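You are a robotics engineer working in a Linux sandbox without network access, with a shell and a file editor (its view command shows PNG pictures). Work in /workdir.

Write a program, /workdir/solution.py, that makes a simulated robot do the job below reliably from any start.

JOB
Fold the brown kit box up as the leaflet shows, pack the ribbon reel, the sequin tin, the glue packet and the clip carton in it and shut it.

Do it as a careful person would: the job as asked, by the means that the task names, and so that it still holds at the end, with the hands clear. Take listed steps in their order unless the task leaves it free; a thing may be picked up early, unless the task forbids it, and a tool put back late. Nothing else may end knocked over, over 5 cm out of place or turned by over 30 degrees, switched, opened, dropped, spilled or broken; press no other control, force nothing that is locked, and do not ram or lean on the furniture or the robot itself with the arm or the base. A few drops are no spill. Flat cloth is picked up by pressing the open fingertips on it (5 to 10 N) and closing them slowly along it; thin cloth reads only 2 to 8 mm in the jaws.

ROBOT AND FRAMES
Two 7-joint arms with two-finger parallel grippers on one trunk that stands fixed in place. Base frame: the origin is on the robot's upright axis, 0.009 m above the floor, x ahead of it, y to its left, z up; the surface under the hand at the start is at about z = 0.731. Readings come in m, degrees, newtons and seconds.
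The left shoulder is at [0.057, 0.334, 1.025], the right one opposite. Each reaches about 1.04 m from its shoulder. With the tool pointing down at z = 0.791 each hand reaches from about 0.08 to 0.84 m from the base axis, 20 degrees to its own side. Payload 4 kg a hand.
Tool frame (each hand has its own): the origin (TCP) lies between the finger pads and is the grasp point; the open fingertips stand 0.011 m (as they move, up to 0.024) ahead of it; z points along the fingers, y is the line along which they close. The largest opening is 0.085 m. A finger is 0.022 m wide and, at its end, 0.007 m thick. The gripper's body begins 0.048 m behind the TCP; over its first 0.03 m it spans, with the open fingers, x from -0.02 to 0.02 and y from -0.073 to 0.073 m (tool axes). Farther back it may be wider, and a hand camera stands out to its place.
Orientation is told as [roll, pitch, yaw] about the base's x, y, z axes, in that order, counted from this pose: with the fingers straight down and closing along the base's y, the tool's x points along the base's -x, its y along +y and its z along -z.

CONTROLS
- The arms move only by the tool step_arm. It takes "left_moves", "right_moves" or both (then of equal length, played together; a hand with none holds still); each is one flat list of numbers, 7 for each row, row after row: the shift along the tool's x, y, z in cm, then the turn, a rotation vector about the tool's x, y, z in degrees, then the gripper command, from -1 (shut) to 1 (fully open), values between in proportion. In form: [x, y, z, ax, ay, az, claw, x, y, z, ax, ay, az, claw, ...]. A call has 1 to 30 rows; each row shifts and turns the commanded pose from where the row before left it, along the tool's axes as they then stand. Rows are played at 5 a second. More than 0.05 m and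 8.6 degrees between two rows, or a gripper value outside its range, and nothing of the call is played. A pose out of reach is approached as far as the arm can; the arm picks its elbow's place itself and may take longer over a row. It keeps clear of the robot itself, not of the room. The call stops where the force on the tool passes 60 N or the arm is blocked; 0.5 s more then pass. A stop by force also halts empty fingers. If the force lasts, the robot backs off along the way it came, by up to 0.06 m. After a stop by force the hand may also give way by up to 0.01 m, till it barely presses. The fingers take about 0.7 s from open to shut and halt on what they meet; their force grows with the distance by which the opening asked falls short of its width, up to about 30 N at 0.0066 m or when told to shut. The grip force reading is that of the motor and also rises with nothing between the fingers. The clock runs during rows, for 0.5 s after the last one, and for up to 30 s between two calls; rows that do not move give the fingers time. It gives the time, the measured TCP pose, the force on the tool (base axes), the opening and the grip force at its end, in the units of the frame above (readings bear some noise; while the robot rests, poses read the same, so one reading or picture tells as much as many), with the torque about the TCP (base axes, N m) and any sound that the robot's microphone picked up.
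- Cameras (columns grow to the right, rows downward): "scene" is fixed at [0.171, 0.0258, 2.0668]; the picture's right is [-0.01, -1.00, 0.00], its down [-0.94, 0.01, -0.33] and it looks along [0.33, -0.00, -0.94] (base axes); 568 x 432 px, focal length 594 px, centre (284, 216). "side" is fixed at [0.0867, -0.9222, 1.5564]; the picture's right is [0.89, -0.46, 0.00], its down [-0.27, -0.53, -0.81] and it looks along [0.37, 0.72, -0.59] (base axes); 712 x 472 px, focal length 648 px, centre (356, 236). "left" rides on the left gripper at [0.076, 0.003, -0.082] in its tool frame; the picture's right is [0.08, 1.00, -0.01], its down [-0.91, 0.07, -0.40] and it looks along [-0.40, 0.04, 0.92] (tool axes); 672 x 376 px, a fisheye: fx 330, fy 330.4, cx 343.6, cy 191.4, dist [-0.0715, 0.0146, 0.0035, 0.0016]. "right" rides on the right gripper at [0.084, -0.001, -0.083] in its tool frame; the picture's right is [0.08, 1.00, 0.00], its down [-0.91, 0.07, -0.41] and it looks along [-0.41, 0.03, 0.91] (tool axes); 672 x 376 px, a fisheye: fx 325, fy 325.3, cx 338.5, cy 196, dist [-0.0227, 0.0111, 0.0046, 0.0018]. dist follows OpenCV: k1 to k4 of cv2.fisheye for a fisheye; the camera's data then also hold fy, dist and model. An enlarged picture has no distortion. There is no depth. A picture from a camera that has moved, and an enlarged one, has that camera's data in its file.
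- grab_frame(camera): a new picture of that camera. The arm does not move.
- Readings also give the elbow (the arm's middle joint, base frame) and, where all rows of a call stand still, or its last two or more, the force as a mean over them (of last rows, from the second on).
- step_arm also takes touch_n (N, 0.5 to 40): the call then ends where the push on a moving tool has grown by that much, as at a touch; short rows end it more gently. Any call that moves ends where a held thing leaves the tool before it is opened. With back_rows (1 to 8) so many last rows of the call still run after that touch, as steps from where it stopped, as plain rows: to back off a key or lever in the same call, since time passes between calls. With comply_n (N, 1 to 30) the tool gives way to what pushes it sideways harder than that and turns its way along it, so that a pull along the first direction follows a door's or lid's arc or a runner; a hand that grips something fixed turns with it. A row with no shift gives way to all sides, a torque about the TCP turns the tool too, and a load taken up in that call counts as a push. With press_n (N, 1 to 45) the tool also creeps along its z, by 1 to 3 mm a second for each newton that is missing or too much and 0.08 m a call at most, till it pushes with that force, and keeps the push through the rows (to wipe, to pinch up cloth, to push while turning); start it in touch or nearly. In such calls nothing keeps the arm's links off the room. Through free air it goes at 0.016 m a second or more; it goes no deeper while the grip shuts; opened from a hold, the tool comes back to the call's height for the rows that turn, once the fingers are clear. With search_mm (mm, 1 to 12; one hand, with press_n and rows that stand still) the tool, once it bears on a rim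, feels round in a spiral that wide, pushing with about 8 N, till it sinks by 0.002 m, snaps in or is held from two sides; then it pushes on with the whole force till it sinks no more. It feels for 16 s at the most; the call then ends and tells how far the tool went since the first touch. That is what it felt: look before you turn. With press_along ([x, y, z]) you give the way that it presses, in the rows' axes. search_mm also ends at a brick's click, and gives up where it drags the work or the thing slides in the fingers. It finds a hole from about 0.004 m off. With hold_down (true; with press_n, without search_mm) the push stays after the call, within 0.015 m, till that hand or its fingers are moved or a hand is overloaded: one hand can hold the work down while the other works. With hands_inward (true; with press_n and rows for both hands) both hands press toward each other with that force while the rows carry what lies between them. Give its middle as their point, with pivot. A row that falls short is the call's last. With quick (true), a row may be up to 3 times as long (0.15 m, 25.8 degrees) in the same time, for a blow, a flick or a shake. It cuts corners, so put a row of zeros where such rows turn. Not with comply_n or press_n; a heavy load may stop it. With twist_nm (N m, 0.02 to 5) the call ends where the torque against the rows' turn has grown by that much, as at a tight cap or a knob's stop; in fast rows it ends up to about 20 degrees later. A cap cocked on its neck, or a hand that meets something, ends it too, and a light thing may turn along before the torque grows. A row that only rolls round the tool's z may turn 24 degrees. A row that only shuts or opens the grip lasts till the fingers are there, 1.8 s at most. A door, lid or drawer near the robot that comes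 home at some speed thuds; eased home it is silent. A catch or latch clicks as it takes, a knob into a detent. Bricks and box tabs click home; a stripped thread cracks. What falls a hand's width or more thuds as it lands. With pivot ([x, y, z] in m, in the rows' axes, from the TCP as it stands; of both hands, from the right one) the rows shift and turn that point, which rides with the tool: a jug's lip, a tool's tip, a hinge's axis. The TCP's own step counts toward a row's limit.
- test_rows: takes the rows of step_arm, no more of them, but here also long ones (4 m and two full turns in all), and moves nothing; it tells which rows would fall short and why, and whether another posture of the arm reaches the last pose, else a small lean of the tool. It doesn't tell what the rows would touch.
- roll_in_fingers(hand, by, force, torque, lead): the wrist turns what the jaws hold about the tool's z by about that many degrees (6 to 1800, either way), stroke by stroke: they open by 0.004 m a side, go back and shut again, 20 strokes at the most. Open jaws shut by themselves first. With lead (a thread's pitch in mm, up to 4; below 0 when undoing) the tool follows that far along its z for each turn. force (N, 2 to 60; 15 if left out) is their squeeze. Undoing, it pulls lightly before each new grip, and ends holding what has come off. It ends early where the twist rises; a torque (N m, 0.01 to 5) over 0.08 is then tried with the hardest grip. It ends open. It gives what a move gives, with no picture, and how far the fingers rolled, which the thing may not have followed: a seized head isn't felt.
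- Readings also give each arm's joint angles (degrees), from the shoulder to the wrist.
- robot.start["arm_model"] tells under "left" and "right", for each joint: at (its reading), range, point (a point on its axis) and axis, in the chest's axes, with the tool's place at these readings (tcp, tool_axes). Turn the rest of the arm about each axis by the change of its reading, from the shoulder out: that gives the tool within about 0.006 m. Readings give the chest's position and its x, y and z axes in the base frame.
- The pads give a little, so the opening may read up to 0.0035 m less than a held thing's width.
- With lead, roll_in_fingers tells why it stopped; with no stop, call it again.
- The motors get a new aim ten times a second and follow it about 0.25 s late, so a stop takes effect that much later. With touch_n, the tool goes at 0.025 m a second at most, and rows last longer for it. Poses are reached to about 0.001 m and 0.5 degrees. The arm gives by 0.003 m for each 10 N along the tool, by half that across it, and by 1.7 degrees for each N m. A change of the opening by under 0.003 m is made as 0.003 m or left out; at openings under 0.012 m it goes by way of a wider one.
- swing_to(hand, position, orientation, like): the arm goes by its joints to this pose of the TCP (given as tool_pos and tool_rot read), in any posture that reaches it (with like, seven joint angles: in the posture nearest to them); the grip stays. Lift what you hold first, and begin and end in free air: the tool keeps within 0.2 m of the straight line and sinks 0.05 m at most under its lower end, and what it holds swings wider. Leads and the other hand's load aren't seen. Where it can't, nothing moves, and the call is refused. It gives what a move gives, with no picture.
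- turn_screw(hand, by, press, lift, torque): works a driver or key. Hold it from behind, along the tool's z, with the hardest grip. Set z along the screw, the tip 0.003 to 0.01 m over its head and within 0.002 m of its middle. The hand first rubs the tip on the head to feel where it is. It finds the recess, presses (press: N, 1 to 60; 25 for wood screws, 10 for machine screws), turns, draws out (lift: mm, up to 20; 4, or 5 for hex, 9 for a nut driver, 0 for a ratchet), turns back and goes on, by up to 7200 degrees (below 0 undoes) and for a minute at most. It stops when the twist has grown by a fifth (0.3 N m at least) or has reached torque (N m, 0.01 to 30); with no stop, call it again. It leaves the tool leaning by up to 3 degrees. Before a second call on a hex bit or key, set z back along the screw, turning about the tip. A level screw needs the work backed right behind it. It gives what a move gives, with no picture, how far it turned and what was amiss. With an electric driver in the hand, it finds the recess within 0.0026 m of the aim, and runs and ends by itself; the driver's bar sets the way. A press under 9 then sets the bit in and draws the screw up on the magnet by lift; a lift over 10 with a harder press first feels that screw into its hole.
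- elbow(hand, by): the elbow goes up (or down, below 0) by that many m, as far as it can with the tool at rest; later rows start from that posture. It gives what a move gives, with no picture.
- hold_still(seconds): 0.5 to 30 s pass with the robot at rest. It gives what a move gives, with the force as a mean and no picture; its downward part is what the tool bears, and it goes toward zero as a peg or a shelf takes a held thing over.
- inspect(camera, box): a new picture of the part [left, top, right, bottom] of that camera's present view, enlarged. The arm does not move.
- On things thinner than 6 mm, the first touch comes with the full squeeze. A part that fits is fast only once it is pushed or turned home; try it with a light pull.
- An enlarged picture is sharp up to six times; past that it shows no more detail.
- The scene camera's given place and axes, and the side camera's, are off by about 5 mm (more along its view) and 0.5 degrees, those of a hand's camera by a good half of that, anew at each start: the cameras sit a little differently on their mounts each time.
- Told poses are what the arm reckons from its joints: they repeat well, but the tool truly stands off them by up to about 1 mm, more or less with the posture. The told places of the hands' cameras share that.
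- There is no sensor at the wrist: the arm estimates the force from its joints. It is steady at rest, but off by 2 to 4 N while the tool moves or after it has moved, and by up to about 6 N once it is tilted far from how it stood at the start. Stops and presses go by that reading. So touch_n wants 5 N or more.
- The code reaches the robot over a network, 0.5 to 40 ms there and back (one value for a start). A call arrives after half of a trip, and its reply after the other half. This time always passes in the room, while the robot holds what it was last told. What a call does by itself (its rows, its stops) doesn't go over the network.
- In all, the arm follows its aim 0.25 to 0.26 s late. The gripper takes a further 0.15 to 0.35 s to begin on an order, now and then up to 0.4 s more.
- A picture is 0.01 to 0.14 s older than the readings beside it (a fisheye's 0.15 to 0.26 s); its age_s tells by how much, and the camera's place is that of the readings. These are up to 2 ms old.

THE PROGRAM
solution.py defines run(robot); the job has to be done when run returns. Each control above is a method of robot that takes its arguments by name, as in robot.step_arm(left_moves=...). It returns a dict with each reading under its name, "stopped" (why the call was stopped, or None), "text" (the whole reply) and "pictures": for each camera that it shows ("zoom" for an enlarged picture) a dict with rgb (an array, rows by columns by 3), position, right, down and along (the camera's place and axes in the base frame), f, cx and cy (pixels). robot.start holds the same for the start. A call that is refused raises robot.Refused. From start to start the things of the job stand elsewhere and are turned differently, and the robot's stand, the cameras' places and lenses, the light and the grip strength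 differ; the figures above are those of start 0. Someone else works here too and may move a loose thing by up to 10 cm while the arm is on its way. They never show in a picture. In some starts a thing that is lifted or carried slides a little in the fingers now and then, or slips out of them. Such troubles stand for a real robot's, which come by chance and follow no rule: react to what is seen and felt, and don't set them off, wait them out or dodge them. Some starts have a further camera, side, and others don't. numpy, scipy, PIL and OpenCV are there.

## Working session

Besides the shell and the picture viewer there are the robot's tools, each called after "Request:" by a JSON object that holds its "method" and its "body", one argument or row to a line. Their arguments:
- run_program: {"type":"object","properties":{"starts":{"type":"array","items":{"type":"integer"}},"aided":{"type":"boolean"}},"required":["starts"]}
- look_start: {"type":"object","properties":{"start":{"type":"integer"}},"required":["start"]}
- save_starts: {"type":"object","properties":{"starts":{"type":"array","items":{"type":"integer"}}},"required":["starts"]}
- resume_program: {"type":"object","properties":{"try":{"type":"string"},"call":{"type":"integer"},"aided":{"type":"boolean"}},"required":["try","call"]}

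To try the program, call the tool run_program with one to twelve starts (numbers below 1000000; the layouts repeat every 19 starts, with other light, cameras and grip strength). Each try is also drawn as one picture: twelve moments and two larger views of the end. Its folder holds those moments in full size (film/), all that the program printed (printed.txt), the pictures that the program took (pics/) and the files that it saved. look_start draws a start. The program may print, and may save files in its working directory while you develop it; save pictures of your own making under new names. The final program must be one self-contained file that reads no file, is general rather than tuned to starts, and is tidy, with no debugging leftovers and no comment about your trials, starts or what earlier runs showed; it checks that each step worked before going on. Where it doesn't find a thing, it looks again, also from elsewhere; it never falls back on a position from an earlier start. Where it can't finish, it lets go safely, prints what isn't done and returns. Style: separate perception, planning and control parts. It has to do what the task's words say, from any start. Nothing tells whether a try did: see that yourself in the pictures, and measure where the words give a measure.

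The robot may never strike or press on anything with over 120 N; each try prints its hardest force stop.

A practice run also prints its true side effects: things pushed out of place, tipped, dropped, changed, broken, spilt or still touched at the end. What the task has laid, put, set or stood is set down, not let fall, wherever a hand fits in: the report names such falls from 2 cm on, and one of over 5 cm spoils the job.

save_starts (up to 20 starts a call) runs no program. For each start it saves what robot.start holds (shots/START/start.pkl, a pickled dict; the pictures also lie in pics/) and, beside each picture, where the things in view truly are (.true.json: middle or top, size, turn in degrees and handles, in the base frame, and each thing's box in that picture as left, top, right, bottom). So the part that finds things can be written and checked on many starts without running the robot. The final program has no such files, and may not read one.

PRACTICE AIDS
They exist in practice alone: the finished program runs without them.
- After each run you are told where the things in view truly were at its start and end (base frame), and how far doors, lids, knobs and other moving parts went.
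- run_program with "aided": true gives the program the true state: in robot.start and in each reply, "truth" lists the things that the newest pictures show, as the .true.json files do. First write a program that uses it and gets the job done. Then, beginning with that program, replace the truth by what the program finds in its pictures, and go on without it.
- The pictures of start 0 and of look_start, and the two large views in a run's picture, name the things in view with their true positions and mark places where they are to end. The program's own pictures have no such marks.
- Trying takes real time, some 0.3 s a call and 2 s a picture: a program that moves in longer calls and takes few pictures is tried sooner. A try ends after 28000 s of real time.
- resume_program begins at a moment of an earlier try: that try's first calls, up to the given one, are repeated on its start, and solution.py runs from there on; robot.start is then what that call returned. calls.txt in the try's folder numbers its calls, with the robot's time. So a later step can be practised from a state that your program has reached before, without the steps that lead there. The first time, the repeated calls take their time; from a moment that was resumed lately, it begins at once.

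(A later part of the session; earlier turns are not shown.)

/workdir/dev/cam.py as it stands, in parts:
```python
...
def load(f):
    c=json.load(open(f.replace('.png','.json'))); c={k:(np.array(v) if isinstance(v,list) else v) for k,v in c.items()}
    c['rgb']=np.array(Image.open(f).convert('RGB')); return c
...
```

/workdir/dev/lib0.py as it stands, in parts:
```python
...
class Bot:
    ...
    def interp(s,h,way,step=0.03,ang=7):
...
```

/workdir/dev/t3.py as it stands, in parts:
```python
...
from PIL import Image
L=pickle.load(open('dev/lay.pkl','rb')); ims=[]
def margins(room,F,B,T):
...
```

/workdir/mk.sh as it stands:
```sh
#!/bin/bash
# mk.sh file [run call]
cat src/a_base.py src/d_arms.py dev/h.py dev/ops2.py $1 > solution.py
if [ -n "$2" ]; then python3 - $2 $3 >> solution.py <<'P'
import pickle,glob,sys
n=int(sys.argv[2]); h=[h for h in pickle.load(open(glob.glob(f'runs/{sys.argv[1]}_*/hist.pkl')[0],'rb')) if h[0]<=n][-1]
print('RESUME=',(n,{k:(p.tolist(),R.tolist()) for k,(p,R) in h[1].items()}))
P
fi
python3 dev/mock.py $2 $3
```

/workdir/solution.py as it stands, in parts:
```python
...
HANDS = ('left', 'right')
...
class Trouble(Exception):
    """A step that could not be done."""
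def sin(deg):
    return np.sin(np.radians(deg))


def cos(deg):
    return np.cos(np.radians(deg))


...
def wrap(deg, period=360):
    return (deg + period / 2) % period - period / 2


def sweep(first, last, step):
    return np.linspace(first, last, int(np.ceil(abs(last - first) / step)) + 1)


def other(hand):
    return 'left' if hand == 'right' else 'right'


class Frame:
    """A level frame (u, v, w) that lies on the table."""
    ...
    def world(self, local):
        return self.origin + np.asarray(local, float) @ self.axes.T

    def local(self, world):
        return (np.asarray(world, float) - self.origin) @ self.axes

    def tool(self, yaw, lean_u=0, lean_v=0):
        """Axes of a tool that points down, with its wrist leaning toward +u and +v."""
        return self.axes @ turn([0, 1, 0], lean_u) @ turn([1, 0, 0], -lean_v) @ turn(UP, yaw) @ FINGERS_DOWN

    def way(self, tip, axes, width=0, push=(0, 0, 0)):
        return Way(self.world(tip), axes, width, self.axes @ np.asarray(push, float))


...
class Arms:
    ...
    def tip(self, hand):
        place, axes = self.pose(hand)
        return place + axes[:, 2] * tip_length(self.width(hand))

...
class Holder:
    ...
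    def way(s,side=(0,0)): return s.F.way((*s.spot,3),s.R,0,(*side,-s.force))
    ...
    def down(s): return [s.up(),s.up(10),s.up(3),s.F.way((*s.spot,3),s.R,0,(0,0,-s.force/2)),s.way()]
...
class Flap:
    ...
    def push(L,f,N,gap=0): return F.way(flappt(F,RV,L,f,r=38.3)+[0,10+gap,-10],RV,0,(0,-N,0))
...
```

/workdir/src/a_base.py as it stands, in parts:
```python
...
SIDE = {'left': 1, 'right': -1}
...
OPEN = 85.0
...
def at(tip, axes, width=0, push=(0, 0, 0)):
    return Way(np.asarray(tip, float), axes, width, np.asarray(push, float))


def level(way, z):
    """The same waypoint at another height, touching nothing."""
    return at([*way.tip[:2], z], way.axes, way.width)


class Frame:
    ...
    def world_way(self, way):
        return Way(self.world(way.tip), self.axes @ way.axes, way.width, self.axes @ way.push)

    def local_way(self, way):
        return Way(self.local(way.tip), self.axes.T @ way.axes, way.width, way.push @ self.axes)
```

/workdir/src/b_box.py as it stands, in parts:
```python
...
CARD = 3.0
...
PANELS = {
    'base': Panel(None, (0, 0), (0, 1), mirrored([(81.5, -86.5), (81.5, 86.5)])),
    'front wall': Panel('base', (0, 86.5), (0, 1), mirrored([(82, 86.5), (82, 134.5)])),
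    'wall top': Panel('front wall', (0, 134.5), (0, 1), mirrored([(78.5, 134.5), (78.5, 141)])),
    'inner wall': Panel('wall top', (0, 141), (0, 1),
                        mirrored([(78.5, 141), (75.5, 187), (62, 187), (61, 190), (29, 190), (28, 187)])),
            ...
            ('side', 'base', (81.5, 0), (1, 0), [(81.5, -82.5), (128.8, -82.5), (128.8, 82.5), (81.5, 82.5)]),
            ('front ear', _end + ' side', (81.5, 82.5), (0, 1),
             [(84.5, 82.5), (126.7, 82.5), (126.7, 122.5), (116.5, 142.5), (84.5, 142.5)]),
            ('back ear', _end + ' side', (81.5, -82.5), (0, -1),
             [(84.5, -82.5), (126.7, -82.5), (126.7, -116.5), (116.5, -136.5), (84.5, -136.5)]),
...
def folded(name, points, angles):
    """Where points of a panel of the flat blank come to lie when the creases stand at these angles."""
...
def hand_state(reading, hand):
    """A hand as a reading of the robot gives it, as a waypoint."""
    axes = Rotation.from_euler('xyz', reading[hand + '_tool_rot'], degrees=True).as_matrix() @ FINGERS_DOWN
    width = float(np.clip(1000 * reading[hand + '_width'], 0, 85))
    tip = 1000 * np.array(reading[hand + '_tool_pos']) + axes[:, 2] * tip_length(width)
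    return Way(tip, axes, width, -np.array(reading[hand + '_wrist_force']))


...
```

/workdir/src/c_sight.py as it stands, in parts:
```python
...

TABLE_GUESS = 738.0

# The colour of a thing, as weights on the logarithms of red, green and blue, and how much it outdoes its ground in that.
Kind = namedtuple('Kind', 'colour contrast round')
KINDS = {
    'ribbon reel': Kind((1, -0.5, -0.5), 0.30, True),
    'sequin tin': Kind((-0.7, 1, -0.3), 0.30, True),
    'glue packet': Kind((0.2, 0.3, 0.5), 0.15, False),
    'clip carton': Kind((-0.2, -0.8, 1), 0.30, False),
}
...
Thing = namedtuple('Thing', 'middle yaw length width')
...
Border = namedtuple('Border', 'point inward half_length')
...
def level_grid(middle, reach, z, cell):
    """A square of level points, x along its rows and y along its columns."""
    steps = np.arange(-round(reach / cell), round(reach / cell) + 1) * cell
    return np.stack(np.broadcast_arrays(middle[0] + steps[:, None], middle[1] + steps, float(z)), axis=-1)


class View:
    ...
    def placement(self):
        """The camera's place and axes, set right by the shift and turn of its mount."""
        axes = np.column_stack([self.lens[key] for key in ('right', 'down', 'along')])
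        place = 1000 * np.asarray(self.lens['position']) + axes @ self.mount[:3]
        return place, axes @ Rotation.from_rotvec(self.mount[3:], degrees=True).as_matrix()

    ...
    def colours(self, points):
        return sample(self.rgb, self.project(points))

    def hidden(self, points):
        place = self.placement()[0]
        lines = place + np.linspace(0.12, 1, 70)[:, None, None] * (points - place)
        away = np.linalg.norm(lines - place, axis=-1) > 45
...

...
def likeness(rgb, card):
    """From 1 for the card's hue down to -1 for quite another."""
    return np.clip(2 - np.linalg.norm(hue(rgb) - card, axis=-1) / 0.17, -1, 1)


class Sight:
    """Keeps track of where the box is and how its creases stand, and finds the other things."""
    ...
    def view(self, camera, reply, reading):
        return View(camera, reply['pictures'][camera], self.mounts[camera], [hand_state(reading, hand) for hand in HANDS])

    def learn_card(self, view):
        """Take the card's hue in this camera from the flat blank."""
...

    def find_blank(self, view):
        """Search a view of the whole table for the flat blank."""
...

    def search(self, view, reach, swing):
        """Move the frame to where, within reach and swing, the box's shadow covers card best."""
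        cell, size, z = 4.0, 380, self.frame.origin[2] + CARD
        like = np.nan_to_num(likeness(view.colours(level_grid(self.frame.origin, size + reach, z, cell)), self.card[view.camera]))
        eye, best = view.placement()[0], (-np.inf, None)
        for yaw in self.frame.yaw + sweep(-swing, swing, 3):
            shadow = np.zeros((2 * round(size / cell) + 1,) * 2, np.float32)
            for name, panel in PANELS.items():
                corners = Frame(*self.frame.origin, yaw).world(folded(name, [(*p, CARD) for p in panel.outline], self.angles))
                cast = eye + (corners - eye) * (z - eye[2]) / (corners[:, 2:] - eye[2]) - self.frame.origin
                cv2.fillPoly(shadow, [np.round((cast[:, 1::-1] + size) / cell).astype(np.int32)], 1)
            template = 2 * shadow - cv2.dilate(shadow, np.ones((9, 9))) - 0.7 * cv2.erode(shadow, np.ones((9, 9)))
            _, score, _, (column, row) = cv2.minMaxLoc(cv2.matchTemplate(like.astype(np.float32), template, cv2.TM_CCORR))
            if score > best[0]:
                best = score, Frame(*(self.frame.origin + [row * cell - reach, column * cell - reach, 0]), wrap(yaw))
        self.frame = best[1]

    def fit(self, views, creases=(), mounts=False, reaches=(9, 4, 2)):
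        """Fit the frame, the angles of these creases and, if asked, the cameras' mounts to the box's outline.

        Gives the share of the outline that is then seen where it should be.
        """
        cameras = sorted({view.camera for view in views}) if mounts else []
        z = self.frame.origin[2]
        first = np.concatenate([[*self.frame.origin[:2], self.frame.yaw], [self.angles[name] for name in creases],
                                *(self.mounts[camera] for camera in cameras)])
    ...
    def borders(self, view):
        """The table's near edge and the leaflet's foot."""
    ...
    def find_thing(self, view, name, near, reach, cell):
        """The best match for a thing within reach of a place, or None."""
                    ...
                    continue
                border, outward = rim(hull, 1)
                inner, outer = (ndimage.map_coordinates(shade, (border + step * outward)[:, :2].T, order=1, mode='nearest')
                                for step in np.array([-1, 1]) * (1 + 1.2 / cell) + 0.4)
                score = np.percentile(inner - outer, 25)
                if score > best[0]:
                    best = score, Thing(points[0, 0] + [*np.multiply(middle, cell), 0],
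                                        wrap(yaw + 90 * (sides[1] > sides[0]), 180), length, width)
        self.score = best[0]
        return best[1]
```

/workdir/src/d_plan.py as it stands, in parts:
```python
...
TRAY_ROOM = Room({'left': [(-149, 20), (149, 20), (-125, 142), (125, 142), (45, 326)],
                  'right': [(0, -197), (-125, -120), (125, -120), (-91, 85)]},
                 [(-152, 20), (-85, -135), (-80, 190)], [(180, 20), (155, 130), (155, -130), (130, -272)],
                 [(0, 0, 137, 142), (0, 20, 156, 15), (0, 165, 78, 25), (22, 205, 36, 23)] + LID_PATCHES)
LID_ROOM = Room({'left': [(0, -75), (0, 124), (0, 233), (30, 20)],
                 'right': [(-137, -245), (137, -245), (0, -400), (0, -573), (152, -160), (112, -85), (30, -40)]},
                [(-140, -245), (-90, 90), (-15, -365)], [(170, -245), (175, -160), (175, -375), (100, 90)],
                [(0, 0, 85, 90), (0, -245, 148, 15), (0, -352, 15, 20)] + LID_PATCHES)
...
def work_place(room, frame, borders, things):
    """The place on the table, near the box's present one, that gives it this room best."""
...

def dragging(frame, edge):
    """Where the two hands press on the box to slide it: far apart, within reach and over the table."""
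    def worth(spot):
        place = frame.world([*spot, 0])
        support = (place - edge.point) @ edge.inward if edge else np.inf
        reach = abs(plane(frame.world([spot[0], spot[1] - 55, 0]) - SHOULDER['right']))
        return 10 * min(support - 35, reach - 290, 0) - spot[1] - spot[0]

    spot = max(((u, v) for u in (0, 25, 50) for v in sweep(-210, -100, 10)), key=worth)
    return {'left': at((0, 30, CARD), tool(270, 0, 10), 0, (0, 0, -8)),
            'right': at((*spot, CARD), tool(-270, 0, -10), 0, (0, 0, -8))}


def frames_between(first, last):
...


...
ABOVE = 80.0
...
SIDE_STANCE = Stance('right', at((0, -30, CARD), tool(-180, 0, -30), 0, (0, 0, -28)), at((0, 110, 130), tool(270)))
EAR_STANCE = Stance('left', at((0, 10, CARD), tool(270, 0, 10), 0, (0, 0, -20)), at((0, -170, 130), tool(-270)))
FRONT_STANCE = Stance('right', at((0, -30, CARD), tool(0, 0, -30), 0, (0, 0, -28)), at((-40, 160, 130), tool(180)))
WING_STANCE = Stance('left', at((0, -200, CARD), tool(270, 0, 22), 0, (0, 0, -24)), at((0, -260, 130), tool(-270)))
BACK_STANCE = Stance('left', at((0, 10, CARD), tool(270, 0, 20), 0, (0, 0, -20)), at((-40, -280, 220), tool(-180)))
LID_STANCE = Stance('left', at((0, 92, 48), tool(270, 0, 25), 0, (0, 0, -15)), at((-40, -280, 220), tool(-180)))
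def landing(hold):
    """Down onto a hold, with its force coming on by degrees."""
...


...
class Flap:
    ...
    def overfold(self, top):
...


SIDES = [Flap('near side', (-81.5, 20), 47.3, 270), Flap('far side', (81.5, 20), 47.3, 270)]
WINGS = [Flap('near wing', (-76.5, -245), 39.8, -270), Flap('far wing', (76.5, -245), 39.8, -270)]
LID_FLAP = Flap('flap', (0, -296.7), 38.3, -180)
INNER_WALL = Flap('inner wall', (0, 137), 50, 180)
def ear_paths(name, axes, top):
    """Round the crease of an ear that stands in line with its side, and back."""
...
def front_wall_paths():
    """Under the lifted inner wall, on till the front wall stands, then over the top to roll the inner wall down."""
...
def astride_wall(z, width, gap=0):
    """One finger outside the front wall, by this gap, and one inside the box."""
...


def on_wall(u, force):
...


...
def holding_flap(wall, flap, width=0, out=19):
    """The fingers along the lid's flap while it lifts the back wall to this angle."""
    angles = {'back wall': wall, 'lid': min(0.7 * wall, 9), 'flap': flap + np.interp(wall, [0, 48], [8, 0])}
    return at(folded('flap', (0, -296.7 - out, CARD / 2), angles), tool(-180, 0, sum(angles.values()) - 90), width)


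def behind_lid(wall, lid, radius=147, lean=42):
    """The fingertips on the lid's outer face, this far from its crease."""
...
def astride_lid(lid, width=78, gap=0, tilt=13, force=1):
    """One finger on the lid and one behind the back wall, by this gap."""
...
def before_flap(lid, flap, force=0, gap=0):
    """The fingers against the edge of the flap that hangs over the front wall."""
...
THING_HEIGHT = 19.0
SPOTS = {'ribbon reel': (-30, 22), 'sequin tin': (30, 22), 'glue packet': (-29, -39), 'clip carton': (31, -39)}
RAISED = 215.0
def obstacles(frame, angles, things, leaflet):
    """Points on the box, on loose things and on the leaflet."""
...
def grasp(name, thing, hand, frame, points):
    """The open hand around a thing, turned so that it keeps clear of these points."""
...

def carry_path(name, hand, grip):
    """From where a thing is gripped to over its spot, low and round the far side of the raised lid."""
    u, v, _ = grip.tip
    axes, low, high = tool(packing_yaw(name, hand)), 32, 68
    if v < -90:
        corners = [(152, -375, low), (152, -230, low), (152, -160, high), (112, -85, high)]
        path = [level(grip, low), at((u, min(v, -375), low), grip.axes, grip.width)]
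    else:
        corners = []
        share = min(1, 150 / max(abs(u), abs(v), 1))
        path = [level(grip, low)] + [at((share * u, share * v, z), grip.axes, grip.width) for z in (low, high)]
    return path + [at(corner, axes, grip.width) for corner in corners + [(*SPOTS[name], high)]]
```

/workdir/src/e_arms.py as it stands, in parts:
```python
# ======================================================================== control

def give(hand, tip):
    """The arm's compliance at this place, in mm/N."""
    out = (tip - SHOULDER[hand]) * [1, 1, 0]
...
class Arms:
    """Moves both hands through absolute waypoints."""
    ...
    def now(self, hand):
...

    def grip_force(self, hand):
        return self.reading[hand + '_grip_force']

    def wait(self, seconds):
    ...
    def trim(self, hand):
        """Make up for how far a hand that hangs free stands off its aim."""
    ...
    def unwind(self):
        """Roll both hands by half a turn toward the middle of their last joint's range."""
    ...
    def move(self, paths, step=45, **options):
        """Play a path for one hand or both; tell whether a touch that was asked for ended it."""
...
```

```bash
cd /workdir && python3 - <<'P'
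s=open('src/c_sight.py').read()
a=s.index('    def search(self'); b=s.index('    def fit(self')
s=s[:a]+'''    def shadow(self, view, yaw, angles):
        """What the box, so turned and folded, covers of the table around its middle in this view."""
        eye, origin = view.placement()[0], self.frame.origin
        cover = np.zeros((2 * round(BOX_REACH / CELL) + 1,) * 2, np.float32)
        for name, panel in PANELS.items():
            corners = Frame(*origin, yaw).world(folded(name, [(*corner, CARD) for corner in panel.outline], angles))
            cast = eye + (corners - eye) * (origin[2] + CARD - eye[2]) / np.minimum(corners[:, 2:] - eye[2], -10) - origin
            cv2.fillPoly(cover, [np.round((cast[:, 1::-1] + BOX_REACH) / CELL).astype(np.int32)], 1)
        return cover

    def search(self, view, reach, swing):
        """Move the frame to where, within reach and swing, the box covers card best."""
        points = level_grid(self.frame.origin, BOX_REACH + reach, self.frame.origin[2] + CARD, CELL)
        like = np.nan_to_num(likeness(view.colours(points), self.card[view.camera])).astype(np.float32)
        best = -np.inf, None
        for yaw in self.frame.yaw + sweep(-swing, swing, 3):
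            cover = self.shadow(view, yaw, self.angles)
            template = 2 * cover - cv2.dilate(cover, np.ones((9, 9))) - 0.7 * cv2.erode(cover, np.ones((9, 9)))
            _, score, _, (column, row) = cv2.minMaxLoc(cv2.matchTemplate(like, template, cv2.TM_CCORR))
            if score > best[0]:
                best = score, Frame(*(self.frame.origin + [row * CELL - reach, column * CELL - reach, 0]), wrap(yaw))
        self.frame = best[1]

    def search_crease(self, view, name):
        """Turn a crease, no farther than need be, to where the box covers card best."""
        trials = sweep(0, 120, 4)
        covers = np.array([self.shadow(view, self.frame.yaw, {**self.angles, name: angle}) for angle in trials])
        telling = covers.any(axis=0) & ~covers.all(axis=0)
        points = level_grid(self.frame.origin, BOX_REACH, self.frame.origin[2] + CARD, CELL)[telling]
        if len(points):
            like = np.nan_to_num(likeness(view.colours(points[None])[0], self.card[view.camera])) * ~view.hidden(points)
            self.angles[name] = trials[np.argmax(covers[:, telling] @ like - 0.3 * np.abs(trials - self.angles[name]))]

'''+s[b:]
s=s.replace("TABLE_GUESS = 738.0\n","TABLE_GUESS = 738.0\nBOX_REACH = 400\nCELL = 4.0\n").replace("        self.score = best[0]\n","").replace("0.30, ","0.18, ")
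open('src/c_sight.py','w').write(s)
s=open('src/e_arms.py').read()
s=s.replace('''    def grip_force(''','''    def aimed_width(self, hand):
        return self.aim[hand][6]

    def grip_force(''')
s=s.replace("# ======================================================================== control\n","# ======================================================================== control\n\n# ------------------------------------------------------------------------ the arms\n")
open('src/e_arms.py','w').write(s.rstrip('\n')+'\n\n\n')
s=open('src/b_box.py').read(); open('src/b_box.py','w').write(s.rstrip('\n')+'\n\n\n')
P
cat > src/f_job.py <<'E'
# ------------------------------------------------------------------------ the job

class Job:
    """The steps of the job; each checks its result and raises Trouble where it can't get there."""

    def __init__(self, robot):
        self.robot, self.arms, self.sight = robot, Arms(robot), Sight()
        self.borders = (None, None)
        self.things = {}
        self.holds = {}
        self.springy = set()
        self.set_share = 0.63

    # .................................................................... moving

    def here(self, hand):
        return self.sight.frame.local_way(self.arms.now(hand)._replace(width=self.arms.aimed_width(hand)))

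    def go(self, paths, **options):
        """Play paths that are given in the box's frame; a hand that holds the box braces against the other's push."""
        paths = {hand: [self.sight.frame.world_way(way) for way in ways] for hand, ways in paths.items()}
        for hand, hold in self.holds.items():
            paths[hand] = [hold._replace(push=hold.push - way.push * [0.75, 0.75, 0]) for way in paths[other(hand)]]
        return self.arms.move(paths, **options)

    def travel(self, goals, z=ABOVE):
        """Bring hands over their goals, at this height or more."""
        paths = {}
        for hand, goal in goals.items():
            here = self.here(hand)
            paths[hand] = [level(here, z)] * int(here.tip[2] < z - 5) + [level(goal, max(z, goal.tip[2]))]
        self.go(paths)

    def hold(self, holds):
        self.go({hand: landing(hold)[:1] for hand, hold in holds.items()}, step=18)
        self.go({hand: landing(hold)[1:] for hand, hold in holds.items()})
        self.holds = {hand: self.sight.frame.world_way(hold) for hand, hold in holds.items()}

    def let_go(self):
        holds, self.holds = self.holds, {}
        self.arms.move({hand: landing(hold)[-2::-1] + [level(hold, self.sight.frame.origin[2] + ABOVE)]
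                        for hand, hold in holds.items()})

    def take(self, stance):
        """Look at the box from a stance, then hold it down."""
        self.let_go()
        for _ in range(3):
            self.travel({stance.holder: stance.hold, other(stance.holder): stance.lookout})
            if self.look([other(stance.holder)]) < 8:
                return self.hold({stance.holder: stance.hold})
        raise Trouble('the box keeps moving')

    # .................................................................... looking

    def picture(self, camera):
        return self.sight.view(camera, self.robot.grab_frame(camera=camera), self.arms.reading)

    def overview(self, x=400):
        """A picture of the whole table, with the arms out of the way."""
        self.let_go()
        z = self.sight.frame.origin[2] + 270
        self.travel({hand: self.sight.frame.local_way(at((x, 520 * SIDE[hand], z), tool(180))) for hand in HANDS}, RAISED)
        return self.picture('scene')

    def look(self, hands, **expected):
        """Measure the box anew, with these creases about at these angles; tell how far it has moved."""
        before = self.sight.frame
        self.arms.wait(0.5)
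        views = [self.picture(hand) for hand in hands]
        if not self.measure(views, expected):
            self.sight.search(views[0], 120, 24)
            if not self.measure(views, expected):
                raise Trouble('the box is not seen as it should be')
        corners = [(0, 150, 0), (0, -250, 0)]
        return np.linalg.norm(self.sight.frame.world(corners) - before.world(corners), axis=1).max()

    def measure(self, views, expected):
        frame, angles = self.sight.frame, dict(self.sight.angles)
        self.sight.angles.update(expected)
        for name in expected:
            self.sight.search_crease(views[0], name)
        if self.sight.fit(views, sorted(self.springy | set(expected)), reaches=(14, 7, 3, 2)) > 0.5:
            return True
        self.sight.frame, self.sight.angles = frame, angles
        return False

    def find_things(self, view, names):
        near = np.array([500, 0, self.sight.frame.origin[2] + THING_HEIGHT])
        found = {name: self.sight.find_thing(view, name, near, 600, 2.0) for name in names}
        self.things.update({name: thing for name, thing in found.items() if thing})

    def survey(self):
        """Find the blank and the things, feel the table's height and set the cameras right by the blank's outline."""
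        self.arms.unwind()
        for x in (400, 300, 500):
            scene = self.overview(x)
            if not self.sight.find_blank(scene):
                continue
            views = []
            for goals in surveying(self.sight.frame):
                self.arms.move({hand: [goal] for hand, goal in goals.items()})
                self.arms.wait(0.5)
                views += [self.picture(hand) for hand in HANDS]
            for view in views[:2]:
                self.sight.learn_card(view)
            self.feel_table()
            if self.sight.fit([scene] + views, mounts=True, reaches=(25, 12, 5, 2)) > 0.7:
                self.borders = self.sight.borders(scene)
                return self.find_things(scene, KINDS)
        raise Trouble('the blank was not found')

    def feel_table(self):
        probe = at((0, 30, 26), tool(270))
        self.travel({'left': probe})
        self.go({'left': [probe]}, step=25)
        if not self.go({'left': [level(probe, -25)]}, step=4, touch_n=7):
            raise Trouble('the table was not felt')
        self.go({'left': [self.here('left')._replace(push=np.array([0, 0, -8]))]})
        frame = self.sight.frame
        self.sight.frame = Frame(*frame.origin[:2], self.arms.now('left').tip[2] - CARD, frame.yaw)
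        self.travel({'left': probe})

    # .................................................................... folding

    def slide_box(self, room):
        """Slide the box to where it has this room."""
        self.let_go()
        goal = work_place(room, self.sight.frame, self.borders, self.things.values())
        for _ in range(5):
            if np.linalg.norm(goal.origin - self.sight.frame.origin) < 8 and abs(goal.yaw - self.sight.frame.yaw) < 2.5:
                return
            holds = dragging(self.sight.frame, self.borders[0])
            self.travel(holds, 120)
            if self.look(HANDS) > 15:
                continue
            self.hold(holds)
            frames = frames_between(self.sight.frame, goal)
            self.arms.move({hand: [frame.world_way(hold) for frame in frames] for hand, hold in holds.items()})
            self.sight.frame, self.holds = goal, {hand: goal.world_way(hold) for hand, hold in holds.items()}
            self.let_go()
            self.travel(holds, 120)
            self.look(HANDS)
        raise Trouble('the box would not slide into reach')

    def lift(self, hand, flap, **how):
        self.travel({hand: flap.approach()[0]})
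        self.go({hand: flap.approach()[1:]}, step=25)
        self.arms.trim(hand)
        for path in flap.lift(**how):
            self.go({hand: path})

    def fold(self, stance, flap, wanted, least, limit, dwell):
        """Fold a panel over, a little farther each time, until it springs back to no less than the wanted angle."""
        hand, angles = other(stance.holder), self.sight.angles
        for _ in range(4):
            top = min(wanted / self.set_share, limit)
            if angles[flap.name] < 30:
                self.lift(hand, flap)
            else:
                self.travel({hand: flap.overfold(top)[0][0]})
            there, back = flap.overfold(top)
            self.go({hand: there})
            self.arms.wait(dwell)
            self.go({hand: back})
            self.travel({hand: stance.lookout})
            self.look([hand], **{flap.name: top * self.set_share})
            self.springy.add(flap.name)
            if angles[flap.name] > 0.4 * top:
                self.set_share = angles[flap.name] / top
            if angles[flap.name] > (least if top == limit else wanted - 3):
                return
        if angles[flap.name] < least - 6:
            raise Trouble(f'the {flap.name} would not stay up')

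    def fold_ear(self, stance, name):
        hand = other(stance.holder)
        there, back = ear_paths(name, stance.lookout.axes, 160)
        for _ in range(3):
            self.travel({hand: there[0]})
            self.go({hand: there[:1]}, step=25)
            self.arms.trim(hand)
            self.go({hand: there[1:]})
            self.go({hand: back})
            self.travel({hand: stance.lookout})
            self.look([hand], **{name: 84})
            if self.sight.angles[name] > 50:
                return
        raise Trouble(f'the {name} would not fold in')

    def fold_sides(self):
        self.slide_box(TRAY_ROOM)
        self.take(SIDE_STANCE)
        for side in SIDES:
            self.fold(SIDE_STANCE, side, 91, 82, 144, 9)

    def fold_ears(self):
        for end in ('far', 'near'):
            self.fold_ear(SIDE_STANCE, end + ' front ear')
        self.take(EAR_STANCE)
        for end in ('far', 'near'):
            self.fold_ear(EAR_STANCE, end + ' back ear')

    def fold_front(self):
        """Raise the front wall, roll the inner wall over the ears and press its tabs into their slots."""
        self.take(FRONT_STANCE)
        self.lift('left', INNER_WALL, top=58, first=8, force=15)
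        approach, rise, roll = front_wall_paths()
        self.go({'left': approach})
        self.arms.trim('left')
        self.go({'left': rise})
        self.go({'left': roll[:6]})
        self.let_go()
        self.go({'left': roll[6:]})
        self.go({'right': [at((-45, -60, 100), astride_wall(0, 50).axes, 50), astride_wall(85, 50, 7)]})
        self.arms.trim('right')
        self.go({'right': [astride_wall(55, 50, 7), astride_wall(26, 50, 5)]}, step=8)
        self.go({'right': [astride_wall(24, width) for width in (42, 42, 34, 34, 26, 26, 18, 18, 15, 15)]})
        self.arms.heard = ''
        self.go({'left': [level(roll[-1], 65), level(on_wall(45, 0), 65), on_wall(45, 10), on_wall(45, 25)]}, step=10)
        self.go({'right': [astride_wall(16, 15)] * 2 + [astride_wall(16, 0)] * 3})
        self.go({'right': [astride_wall(16, 15)] * 3})
        self.go({'left': [level(on_wall(45, 0), 65)]})
        self.go({'right': [astride_wall(16, 15), astride_wall(90, 15), at((-45, -130, 130), tool(0))]})
        self.go({'left': [level(on_wall(0, 0), 65)] + [on_wall(0, force) for force in (12, 25, 40)]}, step=10)
        self.arms.wait(6)
        self.go({'left': [on_wall(0, 0), level(on_wall(0, 0), 90)]})
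        if 'click' not in self.arms.heard:
            raise Trouble('the tabs did not click home')
        self.springy = set()
        self.sight.angles.update({name: 90 for name in PANELS if re.search('side|ear$|front|top|inner', name)})

    def fold_wings(self):
        self.slide_box(LID_ROOM)
        self.take(WING_STANCE)
        self.set_share += 0.02
        for wing in WINGS:
            self.fold(WING_STANCE, wing, 97, 92, 175, 7)
        self.fold(WING_STANCE, LID_FLAP, 66, 55, 160, 7)

    def fold_back(self):
        """Lift the lid by its flap, get the fingers behind it and raise the back wall."""
        self.take(BACK_STANCE)
        angles = self.sight.angles
        for _ in range(3):
            flap = angles['flap']
            self.go({'right': [holding_flap(0, flap, 30, 70), holding_flap(0, flap, 30, 55)]})
            self.arms.trim('right')
            self.go({'right': [holding_flap(0, flap, 30)] + [holding_flap(0, flap)] * 2}, step=20)
            self.go({'right': [holding_flap(wall, flap) for wall in sweep(0, 55, 5)]})
            self.arms.wait(3)
            self.go({'right': [holding_flap(wall, flap) for wall in sweep(55, 15, 6)]
                     + [holding_flap(15, flap, 36)] * 2 + [holding_flap(15, flap, 36, 75), BACK_STANCE.lookout]})
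            self.look(['right'], **{'back wall': 20})
            if angles['back wall'] > 12:
                break
        else:
            raise Trouble('the lid would not lift')
        start = behind_lid(10, 0)
        self.go({'right': [at((0, -370, 170), start.axes), at((0, -350, start.tip[2] + 10), start.axes)]})
        self.arms.trim('right')
        self.go({'right': [behind_lid(wall, max(wall - 45, 0) / 4) for wall in sweep(12, 90, 5)]})
        self.arms.wait(6)
        self.go({'right': [behind_lid(wall, 0) for wall in sweep(90, 25, 7)]
                 + [at((0, -350, 90), start.axes), at((0, -350, RAISED), start.axes), BACK_STANCE.lookout]})
        self.look(['right'], **{'back wall': 40})
        self.springy |= {'back wall', 'lid'}
        if angles['back wall'] < 27:
            raise Trouble('the back wall would not stay up')

    # .................................................................... packing

    def spot(self, hand, name, near, reach=130):
        self.arms.wait(0.5)
        return self.sight.find_thing(self.picture(hand), name, near, reach, 1.0)

    def pick(self, hand, name):
        """Take a thing between the fingers; gives the grip, or None."""
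        frame, thing = self.sight.frame, self.things[name]
        points = obstacles(frame, self.sight.angles, [self.things[key] for key in self.things if key != name], self.borders[1])
        self.travel({hand: viewing(grasp(name, thing, hand, frame, points))}, RAISED)
        self.go({hand: [viewing(grasp(name, thing, hand, frame, points))]})
        thing = self.spot(hand, name, thing.middle)
        if not thing:
            return None
        grip = grasp(name, thing, hand, frame, points)
        self.go({hand: [level(grip, 80), level(grip, 40)]})
        self.arms.trim(hand)
        again = self.spot(hand, name, thing.middle, 60)
        if not again or np.linalg.norm(again.middle - thing.middle) > 9:
            return None
        if self.go({hand: [grip]}, step=5, touch_n=7):
            return None
        for width in thing.width + 1.5 - 3.2 * np.arange(6):
            grip = grip._replace(width=width)
            self.go({hand: [grip] * 4})
            if self.arms.grip_force(hand) > 5:
                return grip
        return None

    def put(self, hand, name, grip):
        path = carry_path(name, hand, grip)
        self.go({hand: path + [level(path[-1], 34)]}, step=25)
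        self.arms.trim(hand)
        self.go({hand: [level(path[-1], 6.5)]}, step=4, touch_n=7)
        loose = level(path[-1], self.here(hand).tip[2])._replace(width=self.arms.now(hand).width + 8)
        self.go({hand: [loose] * 4})
        self.go({hand: [level(loose, 40), level(loose, 100)]}, step=20)

    def pack(self):
        scene = self.overview()
        self.measure([scene], {})
        self.find_things(scene, KINDS)
        for name in KINDS:
            hand = 'left' if self.sight.frame.local(self.things[name].middle)[1] > 0 else 'right'
            grip = self.pick(hand, name)
            if not grip:
                raise Trouble('no grip')
            self.put(hand, name, grip)
            if name == 'sequin tin':
                self.travel({'left': at((0, 240, 120), tool(270))})

    # .................................................................... shutting

    def shut(self):
        """Swing the lid over, push its flap in behind the front wall and press the lid home."""
        self.travel({'right': LID_STANCE.lookout}, RAISED)
        self.take(LID_STANCE)
        start = behind_lid(self.sight.angles['back wall'] - 12, 0)
        self.go({'right': [at((0, -360, RAISED), start.axes), at((0, -350, start.tip[2]), start.axes)]})
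        self.arms.trim('right')
        self.go({'right': [start] + [behind_lid(wall, max(wall - 30, 0) / 6) for wall in sweep(self.sight.angles['back wall'], 90, 7)]})
        if self.go({'right': [behind_lid(90, lid, np.interp(lid, [10, 60], [147, 110])) for lid in sweep(16, 64, 6)]}, touch_n=10):
            raise Trouble('a wing caught on a side')
        self.go({'right': [behind_lid(90, 64, radius, lean) for radius, lean in ((97, 34), (85, 26), (72, 26))]
                 + [astride_lid(64, width, 4, 0) for width in (0, 15, 30, 45, 60, 70, 78, 78)]
                 + [astride_lid(64, gap=4, tilt=7), astride_lid(64, gap=4), astride_lid(66)]})
        hold, self.holds = LID_STANCE.hold, {}
        self.go({'left': [level(hold, 49), at((0, 94, 56), hold.axes), at((0, 125, 60), hold.axes)]})
        self.go({'right': [astride_lid(71)]})
        flap = self.sight.angles['flap']
        self.go({'left': [before_flap(71, flap, 0, 12), before_flap(71, flap), before_flap(71, 80, 1),
                          before_flap(71, 90, 2), before_flap(71, 102, 2.7)]}, step=6)
        if self.go({'right': [astride_lid(75), astride_lid(80, force=3)]}, step=4, touch_n=10):
            raise Trouble('the flap caught on the front wall')
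        self.go({'left': [at((0, 115, 62), tool(270, 0, 10)), at((0, 180, 130), tool(270))]})
        self.go({'right': [astride_lid(85, force=2), astride_lid(90, force=3), astride_lid(92, force=10)]}, step=4)
        self.arms.wait(8)
        free = astride_lid(90, OPEN, force=0)
        self.go({'right': [astride_lid(91, OPEN, force=2)] * 3 + [free, level(free, 130), at((0, -150, 130), tool(-270))]})
        self.arms.wait(5)
        self.sight.angles.update({name: 90 for name in PANELS if name != 'base'})
        self.springy = {'back wall'}
        self.look(['right', 'left'], lid=90)
        if self.sight.angles['back wall'] + self.sight.angles['lid'] < 175:
            raise Trouble('the lid came up again')

    def withdraw(self):
        """Let go and lift both hands clear."""
        self.let_go()
        self.go({hand: [level(self.here(hand), max(RAISED, self.here(hand).tip[2]))] for hand in HANDS}, step=20)


STEPS = {'find the blank': Job.survey, 'fold the sides': Job.fold_sides, 'fold the ears': Job.fold_ears,
         'fold the front wall': Job.fold_front, 'fold the wings and the flap': Job.fold_wings,
         'fold the back wall': Job.fold_back, 'pack the things': Job.pack, 'shut the lid': Job.shut}


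def run(robot):
    job, undone = Job(robot), list(STEPS)
    try:
        while undone:
            STEPS[undone[0]](job)
            undone.pop(0)
        print('The box is folded, packed and shut.')
    except (Trouble, robot.Refused) as trouble:
        print(f'Stopped: {trouble}. Not done: {", ".join(undone)}.')
    job.withdraw()
E
python3 - <<'P'
s=open('/workdir/src/d_plan.py').read()
s=s.replace('''def dragging(frame, edge):''','''def surveying(frame):
    """Poses, in the base frame, from which both hands see the blank from three sides."""
    x, y, z = frame.world([0, -60, 0])
    return [{hand: at((np.clip(x, 400, 520), y + 140 * SIDE[hand], z + height), tool(yaw * SIDE[hand])) for hand in HANDS}
            for yaw, height in ((20, 210), (135, 150), (270, 180))]


def dragging(frame, edge):''')
s=s.replace('''def carry_path(''','''def viewing(grip):
    """Above a grip, drawn back so that the hand's camera looks nearly straight down on it."""
    return level(grip._replace(tip=grip.tip - 60 * grip.axes[:, 0]), 90)


def carry_path(''')
open('/workdir/src/d_plan.py','w').write(s)
P
cat > dev/h.py <<'E'


# ---- dev harness
import pickle,sys,time,base64,traceback,copy
LOG=open('log.txt','w')
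def log(*a): print(*a,file=LOG,flush=True)
def f1(v): return ','.join('%.1f'%x for x in np.ravel(v))
def f0(v): return ','.join('%.0f'%x for x in np.ravel(v))
TN={'front wall':'A','wall top':'B','inner wall':'C','back wall':'K','lid':'L','lid flap':'F','left side':'S+','right side':'S-','left front ear':'FE+','right front ear':'FE-','left back ear':'BE+','right back ear':'BE-','left lid wing':'W+','right lid wing':'W-'}
MN={k.replace('left','far').replace('right','near').replace('lid ',''):v for k,v in TN.items()}
class DEV: n=0; job=None; T={}; peek=(); views=[]; last={}; t=0
PIV={'front wall':(0,86.5),'back wall':(0,-86.5),'right side':(-81.5,0),'left side':(81.5,0)}
def tframe(T):
    A=[];B=[]; pv=dict(PIV); flat=lambda n: n in T and abs(T[n]['now'])<4
    if flat('back wall'):
        pv['lid']=(0,-134.5)
        if flat('lid'): pv['lid flap']=(0,-296.7); pv['right lid wing']=(-76.5,-216.5); pv['left lid wing']=(76.5,-216.5)
    if flat('front wall'): pv['wall top']=(0,135)
    for k,m in pv.items():
        if k in T: A.append(m);B.append(T[k]['pivot'][:2])
    if len(A)<2: return None
    A=np.array(A)@[1,1j];B=np.array(B)*1000@[1,1j]
    r=((B-B.mean())*np.conj(A-A.mean())).sum(); r/=abs(r); o=B.mean()-r*A.mean()
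    return np.array([o.real,o.imag,np.degrees(np.angle(r))])
def caller():
    fr=sys._getframe(2)
    while fr.f_code.co_name in('move','_play','wait','go','picture','<listcomp>','<dictcomp>','call','wrapped','travel') and fr.f_back: fr=fr.f_back
    return f'{fr.f_code.co_name}:{fr.f_lineno-JOB0}'
def note_truth(r):
    T={t['name'].replace('brown kit box ',''):t for t in r.get('truth') or []}; DEV.T.update(T); o=''
    for k,s in TN.items():
        if k in T and abs(T[k]['now']-DEV.last.get(k,0))>0.9: DEV.last[k]=T[k]['now']; o+=f" {s}={T[k]['now']:.0f}"
    if T.get('brown kit box',{}).get('tilt'): o+=f" tilt {T['brown kit box']['tilt']}"
    return o
class Spy:
    def __init__(s,r): s.r=r; s.start=r.start; s.Refused=r.Refused
    def __getattr__(s,name):
        def call(**kw):
            r=getattr(s.r,name)(**kw); DEV.n+=1; who=caller(); o=f'#{DEV.n} {who}'; F=DEV.job.sight.frame
            if name in('step_arm','hold_still'):
                DEV.t=r['time']
                if name=='step_arm': DEV.T={}
                for h in HANDS:
                    w=F.local_way(hand_state(r,h)); old=F.local_way(DEV.job.arms.now(h))
                    if np.linalg.norm(w.tip-old.tip)>1.5 or abs(w.width-old.width)>1 or np.linalg.norm(w.push-old.push)>5:
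                        o+=f" |{h[0]} {f1(w.tip) if w.tip[2]<70 else f0(w.tip)}"
                        if np.linalg.norm(w.push)>4.5: o+=f" f={f0(w.push)}"
                        if w.width>1: o+=f" w={w.width:.1f} g={r[h+'_grip_force']:.0f}"
                if r['stopped']: o+=' STOP '+r['stopped'][:90]
                if r.get('heard'): o+=f" SOUND {r['heard']}"
                o+=''.join(' SHORT '+l[:5]+l[-14:] for l in r['text'].split('\n') if 'out of reach' in l)
                if who.split(':')[0] in DEV.peek and 'truth' in s.start:
                    o+=' T:'+note_truth(s.r.grab_frame(camera='side' if 'side' in DEV.cams else 'left')); DEV.n+=1
                if '|' in o or 'S' in o or 'T:' in o: log(o)
            else:
                t=note_truth(r)
                if t: log(o,kw.get('camera',''),'T:'+t)
            return r
        return call
def patch():
    fit,find=Sight.fit,Sight.find_thing
    def wrapped(s,views,creases=(),**kw):
        before=copy.deepcopy(s); t0=time.process_time(); q=fit(s,views,creases,**kw); t=tframe(DEV.T); est=np.r_[s.frame.origin[:2],s.frame.yaw]
        tv={v:DEV.T[k]['now'] for k,v in TN.items() if k in DEV.T}
        log(f'  #{DEV.n} fit {q:.2f} {f1(est)}','' if t is None else 'err '+f1(est-t),*(f"{MN[c]}={s.angles[c]:.0f}"+(f"({s.angles[c]-tv[MN[c]]:+.0f})" if MN[c] in tv and abs(s.angles[c]-tv[MN[c]])>1 else '') for c in creases))
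        if kw.get('mounts'): log('  z',f1(s.frame.origin[2]),DEV.T.get('brown kit box',{}).get('foot_top_z'))
        keep('fit',before,views,(creases,kw)); return q
    def wrapped2(s,view,name,*a):
        th=find(s,view,name,*a); t=DEV.T.get(name); o=f'  #{DEV.n} {view.camera} {name}: '+('none' if not th else f1([*th.middle[:2],th.yaw,th.length,th.width]))
        if th and t: o+=' err '+f1([*(th.middle[:2]-np.array(t['centre'][:2])*1000),0 if KINDS[name].round else wrap(th.yaw-t['yaw'],180),th.length-t['size'][0]*1000,th.width-t['size'][1]*1000])
        log(o); keep('find',s,[view],(name,)+a); return th
    Sight.fit,Sight.find_thing=wrapped,wrapped2
def sight_state(s): return copy.deepcopy(dict(vars(s),frame=[*s.frame.origin,s.frame.yaw]))
def keep(kind,s,views,args):
    pickle.dump((kind,DEV.n,sight_state(s),[(v.camera,v.lens,[tuple(h) for h in v.hands]) for v in views],args,DEV.T),VIEWS); VIEWS.flush()
VIEWS=open('views.pkl','wb')
def pack_state(o):
    if isinstance(o,(Way,Thing,Border)): return ('@',type(o).__name__,tuple(o))
    if isinstance(o,Frame): return ('@','Frame',(*o.origin,o.yaw))
    if isinstance(o,dict): return {k:pack_state(v) for k,v in o.items()}
    if isinstance(o,tuple): return tuple(map(pack_state,o))
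    return o
def unpack_state(o):
    if isinstance(o,tuple) and o and isinstance(o[0],str) and o[0]=='@': return globals()[o[1]](*o[2])
    if isinstance(o,dict): return {k:unpack_state(v) for k,v in o.items()}
    if isinstance(o,tuple): return tuple(map(unpack_state,o))
    return o
plain_run=run
def run(robot):
    patch(); robot=Spy(robot); init=Job.__init__; names=list(STEPS); first=0; st=None; DEV.cams=list(robot.start['pictures'])
    if RESUME and robot.start.get('time',0)>0:
        st=min(pickle.loads(base64.b64decode(RESUME)),key=lambda s: np.linalg.norm(np.subtract(s['pos'],robot.start['left_tool_pos']))); first=st['step']; DEV.n=st['n']; DEV.cams=st['cams']
    def new_init(job,robot):
        init(job,robot); DEV.job=job
        if st:
            for o,k in((job,'job'),(job.sight,'sight'),(job.arms,'arms')): vars(o).update(unpack_state(st[k]))
    Job.__init__=new_init
    def stepper(i,f):
        def step(job):
            if i>first:
                job.arms.wait(0.5)
                pickle.dump(dict(step=i,n=DEV.n,cams=DEV.cams,pos=job.arms.reading['left_tool_pos'],**{k:pack_state({a:b for a,b in vars(o).items() if a not in('robot','arms','sight','reading')}) for o,k in((job,'job'),(job.sight,'sight'),(job.arms,'arms'))}),open(f'state{i}.pkl','wb'))
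            log(f'== {i} {names[i]} call {DEV.n} t={DEV.t:.0f}')
            try: f(job)
            except Exception as e: log('FAILED',repr(e),'' if isinstance(e,Trouble) else traceback.format_exc()[-900:]); raise
        return step
    for i,k in enumerate(names):
        STEPS[k]=stepper(i,STEPS[k])
        if not first<=i<=LAST: del STEPS[k]
    plain_run(robot); log(f'== end t={DEV.t:.0f}')
E
cat > mk.py <<'E'
"""mk.py [final] [last=N] [peek=a,b] [resume=RUNDIR_GLOB:step]"""
import sys,glob,pickle,base64
A=dict(a.split('=') if '=' in a else (a,'') for a in sys.argv[1:])
parts=[open(f).read() for f in sorted(glob.glob('/workdir/src/?_*.py'))]; s=''.join(parts)
if 'final' not in A:
    s+=open('/workdir/dev/h.py').read()+f"JOB0={''.join(parts[:-1]).count(chr(10))}; LAST={A.get('last',99)}; DEV.peek={A.get('peek','').split(',')}\n"; R=''
    if 'resume' in A:
        d,k=A['resume'].split(':'); fs=sorted(glob.glob(f'/workdir/runs/{d}*/state{k}.pkl')); S=[pickle.load(open(f,'rb')) for f in fs]
        for f,x in zip(fs,S): print(f.split('/')[-2],'step',x['step'],'call',x['n'])
        R=base64.b64encode(pickle.dumps(S)).decode()
    s+=f'RESUME={R!r}\n'
    if 'extra' in A: s+=open(A['extra']).read()
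open('/workdir/solution.py','w').write(s); compile(s,'s','exec')
E
cat > dev/mock.py <<'E'
"""kinematic stand-in with perfect sight: checks hand-hand clearance, reach and row limits of src/*"""
import numpy as np,pickle,sys,os,glob
from scipy.spatial.transform import Rotation as Rot
_old=open('old/mock.py').read(); exec(_old[_old.index('R0='):_old.index('class Mock')])
parts=[open(f).read() for f in sorted(glob.glob('src/?_*.py'))]; exec(compile(''.join(parts),'sol','exec')); JOB0=''.join(parts[:-1]).count('\n')
give=lambda h,t: np.zeros((3,3))
class Mock:
    class Refused(Exception): pass
    def __init__(s,start):
        s.start=start; s.n=0; s.t=0; s.pics=0; s.seen={}
        s.s={h:[np.array(start[h+'_tool_pos'])*1000,Rot.from_euler('xyz',start[h+'_tool_rot'],degrees=True).as_matrix()@R0,start[h+'_width']*1000] for h in SH}
    def reply(s):
        r=dict(s.start); r['stopped']=None; s.n+=1; r['heard']='click, click'
        for h,(p,R,w) in s.s.items():
            r[h+'_tool_pos']=p/1000; r[h+'_tool_rot']=Rot.from_matrix(R@R0).as_euler('xyz',degrees=True); r[h+'_width']=w/1000; r[h+'_grip_force']=9
        return r
    def step_arm(s,**kw):
        rows={h:np.reshape(kw[h+'_moves'],(-1,7)) for h in SH if h+'_moves' in kw}; worst=(1e9,); reach=0; near=999
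        n=len(next(iter(rows.values()))); s.t+=n*.2+.5
        for i in range(n):
            for h,r in rows.items():
                r=r[i]; assert np.linalg.norm(r[:3])<=5 and (np.linalg.norm(r[3:6])<=8.6 or not r[:5].any()) and abs(r[6])<=1,r
                p,R,w=s.s[h]; s.s[h]=[p+R@r[:3]*10,R@Rot.from_rotvec(r[3:6],degrees=True).as_matrix(),(r[6]+1)*42.5]
                d=np.linalg.norm(s.s[h][0]-309.5*s.s[h][1][:,2]-SH[h]); reach=max(reach,d); near=min(near,d)
            if np.linalg.norm(s.s['left'][0]-s.s['right'][0])<330:
                worst=min(worst,clear(s.s['left'],s.s['right'])+(i,),(round(np.linalg.norm(forearm('left',*s.s['left'][:2])[:,None]-forearm('right',*s.s['right'][:2]),axis=2).min()-95,1),'arm','arm',i))
        if worst[0]<10 or reach>728 or near<280:
            fr=sys._getframe(1); o=[]
            while fr.f_code.co_name!='run':
                if fr.f_code.co_name not in('_play','move','go','travel'): o.append(f'{fr.f_code.co_name}:{fr.f_lineno-JOB0}')
                fr=fr.f_back
            print(' ',' '.join(o),*(worst if worst[0]<10 else ()),'reach %.0f..%.0f'%(near,reach))
        return s.reply()
    def hold_still(s,seconds): s.t+=seconds; return s.reply()
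    def grab_frame(s,camera): s.pics+=1; return s.reply()
L=pickle.load(open('dev/lay.pkl','rb'))
for st in sys.argv[1:] or ['0']:
    t,B,I=L[st]; print('start',st); PUT=set()
    def blank(s,v): s.frame=Frame(*t); return True
    Sight.find_blank=blank; Sight.learn_card=Sight.search=Sight.search_crease=lambda *a: None; Sight.fit=lambda *a,**k: 1; Job.feel_table=lambda s: None
    Sight.borders=lambda s,v: tuple(Border(*b) for b in B)
    Sight.find_thing=lambda s,v,n,*a: Thing(s.frame.world([*SPOTS[n],20]) if n in PUT else np.array(I[n]['centre'])*1000+[0,0,9],I[n]['yaw'],*(np.array(I[n]['size'][:2])*1000))
    if not hasattr(Job,'put0'): Job.put0=Job.put
    def put(s,h,n,*a): r=s.put0(h,n,*a); PUT.add(n); return r
    Job.put=put
    r=Mock(pickle.load(open(f'shots/{int(st)%19}/start.pkl','rb'))); run(r); print('  calls',r.n,'time %.0f'%r.t,'pictures',r.pics)
E
git status 2>/dev/null | head -1; ls old; cat > old/mock.py <<'E'
R0=np.diag([-1.,1,-1]); SH={'left':np.array([57,334,1025.]),'right':np.array([57,-334,1025.])}
def prims(w):
    t=-32.94+np.sqrt(57.15**2-(w/2-4.9)**2); k=63+w/8.5
    return [('finger','b',(-11,11,-w/2-13,w/2+13,t-38,t)),('link1','b',(-18,18,-(w/2+k+15)/2+6,(w/2+k+15)/2-6,-36,t-38)),('link2','b',(-20,20,-k,k,-80,-36)),('base','c',(42,-145,-70)),('cam','b',(40,104,-22,22,-115,-66)),('wrist','c',(47,-355,-145))]
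def pts(w):
    o=[]
    for n,k,a in prims(w):
        if k=='b': o+=[np.stack(np.meshgrid(*[np.linspace(a[2*i],a[2*i+1],int((a[2*i+1]-a[2*i])/14)+2) for i in range(3)]),-1).reshape(-1,3)]
        else: t,z=np.meshgrid(np.linspace(0,6.28,20),np.arange(a[1],a[2]+1,15)); o+=[np.c_[a[0]*np.cos(t.ravel()),a[0]*np.sin(t.ravel()),z.ravel()]]
    return np.vstack(o),np.concatenate([[p[0]]*len(x) for p,x in zip(prims(w),o)])
def clear(a,b):
    P,names=pts(a[2]); P=(P@a[1].T+a[0]-b[0])@b[1]; best=(1e9,)
    for n,k,g in prims(b[2]):
        if k=='b': g=np.reshape(g,(3,2)); q=np.abs(P-g.mean(1))-(g[:,1]-g[:,0])/2
        else: q=np.c_[np.hypot(P[:,0],P[:,1])-g[0],np.abs(P[:,2]-(g[1]+g[2])/2)-(g[2]-g[1])/2]
        d=np.linalg.norm(np.maximum(q,0),axis=1)+np.minimum(q.max(1),0); i=d.argmin(); best=min(best,(round(d[i],1),str(names[i]),n))
    return best
def forearm(h,p,R):
    w=p-309.5*R[:,2]; d=w-SH[h]; L=min(np.linalg.norm(d),734); d=d/np.linalg.norm(d); a=(421**2-314**2+L*L)/(2*L); r=np.sqrt(max(421**2-a*a,0))
    side=np.cross([0,0,1],d); side/=np.linalg.norm(side); up=np.cross(d,side); e=SH[h]+a*d+r*(up*.7+side*.71*(1 if h=='left' else -1))
    return np.vstack([np.linspace(e,w,16),np.linspace(w,p-145*R[:,2],9)])
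class Mock: pass
E
rm mk.sh; time python3 dev/mock.py 0 13 4
```

```text
a_base.py
d_arms.py
h.py
mk.sh
start 0
  fold:162 fold_sides:194 5.6 link2 link2 9 reach 442..539
  fold:164 fold_sides:194 5.7 link2 link2 1 reach 461..539
  fold:162 fold_sides:194 5.6 link2 link2 9 reach 539..694
  fold:164 fold_sides:194 5.7 link2 link2 1 reach 539..674
  take:48 fold_wings:234 -28.2 wrist base 13 reach 545..622
The box is folded, packed and shut.
  calls 254 time 426 pictures 39
start 13
  slide_box:138 fold_sides:191 reach 266..509
  let_go:41 slide_box:140 fold_sides:191 reach 266..522
  fold:162 fold_sides:194 5.6 link2 link2 9 reach 305..477
  fold:164 fold_sides:194 5.7 link2 link2 1 reach 305..477
  fold:162 fold_sides:194 5.6 link2 link2 9 reach 305..671
  fold:164 fold_sides:194 5.7 link2 link2 1 reach 305..650
The box is folded, packed and shut.
  calls 267 time 444 pictures 43
start 4
  fold:162 fold_sides:194 5.6 link2 link2 9 reach 318..549
  fold:164 fold_sides:194 5.7 link2 link2 1 reach 341..549
  fold:162 fold_sides:194 5.6 link2 link2 9 reach 517..602
  fold:164 fold_sides:194 5.7 link2 link2 1 reach 517..581
  fold_back:249 reach 422..777
  fold_back:251 reach 528..777
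  shut:326 reach 534..748
The box is folded, packed and shut.
  calls 267 time 442 pictures 43
real	0m5.757s
user	0m5.785s
sys	0m0.100s
```

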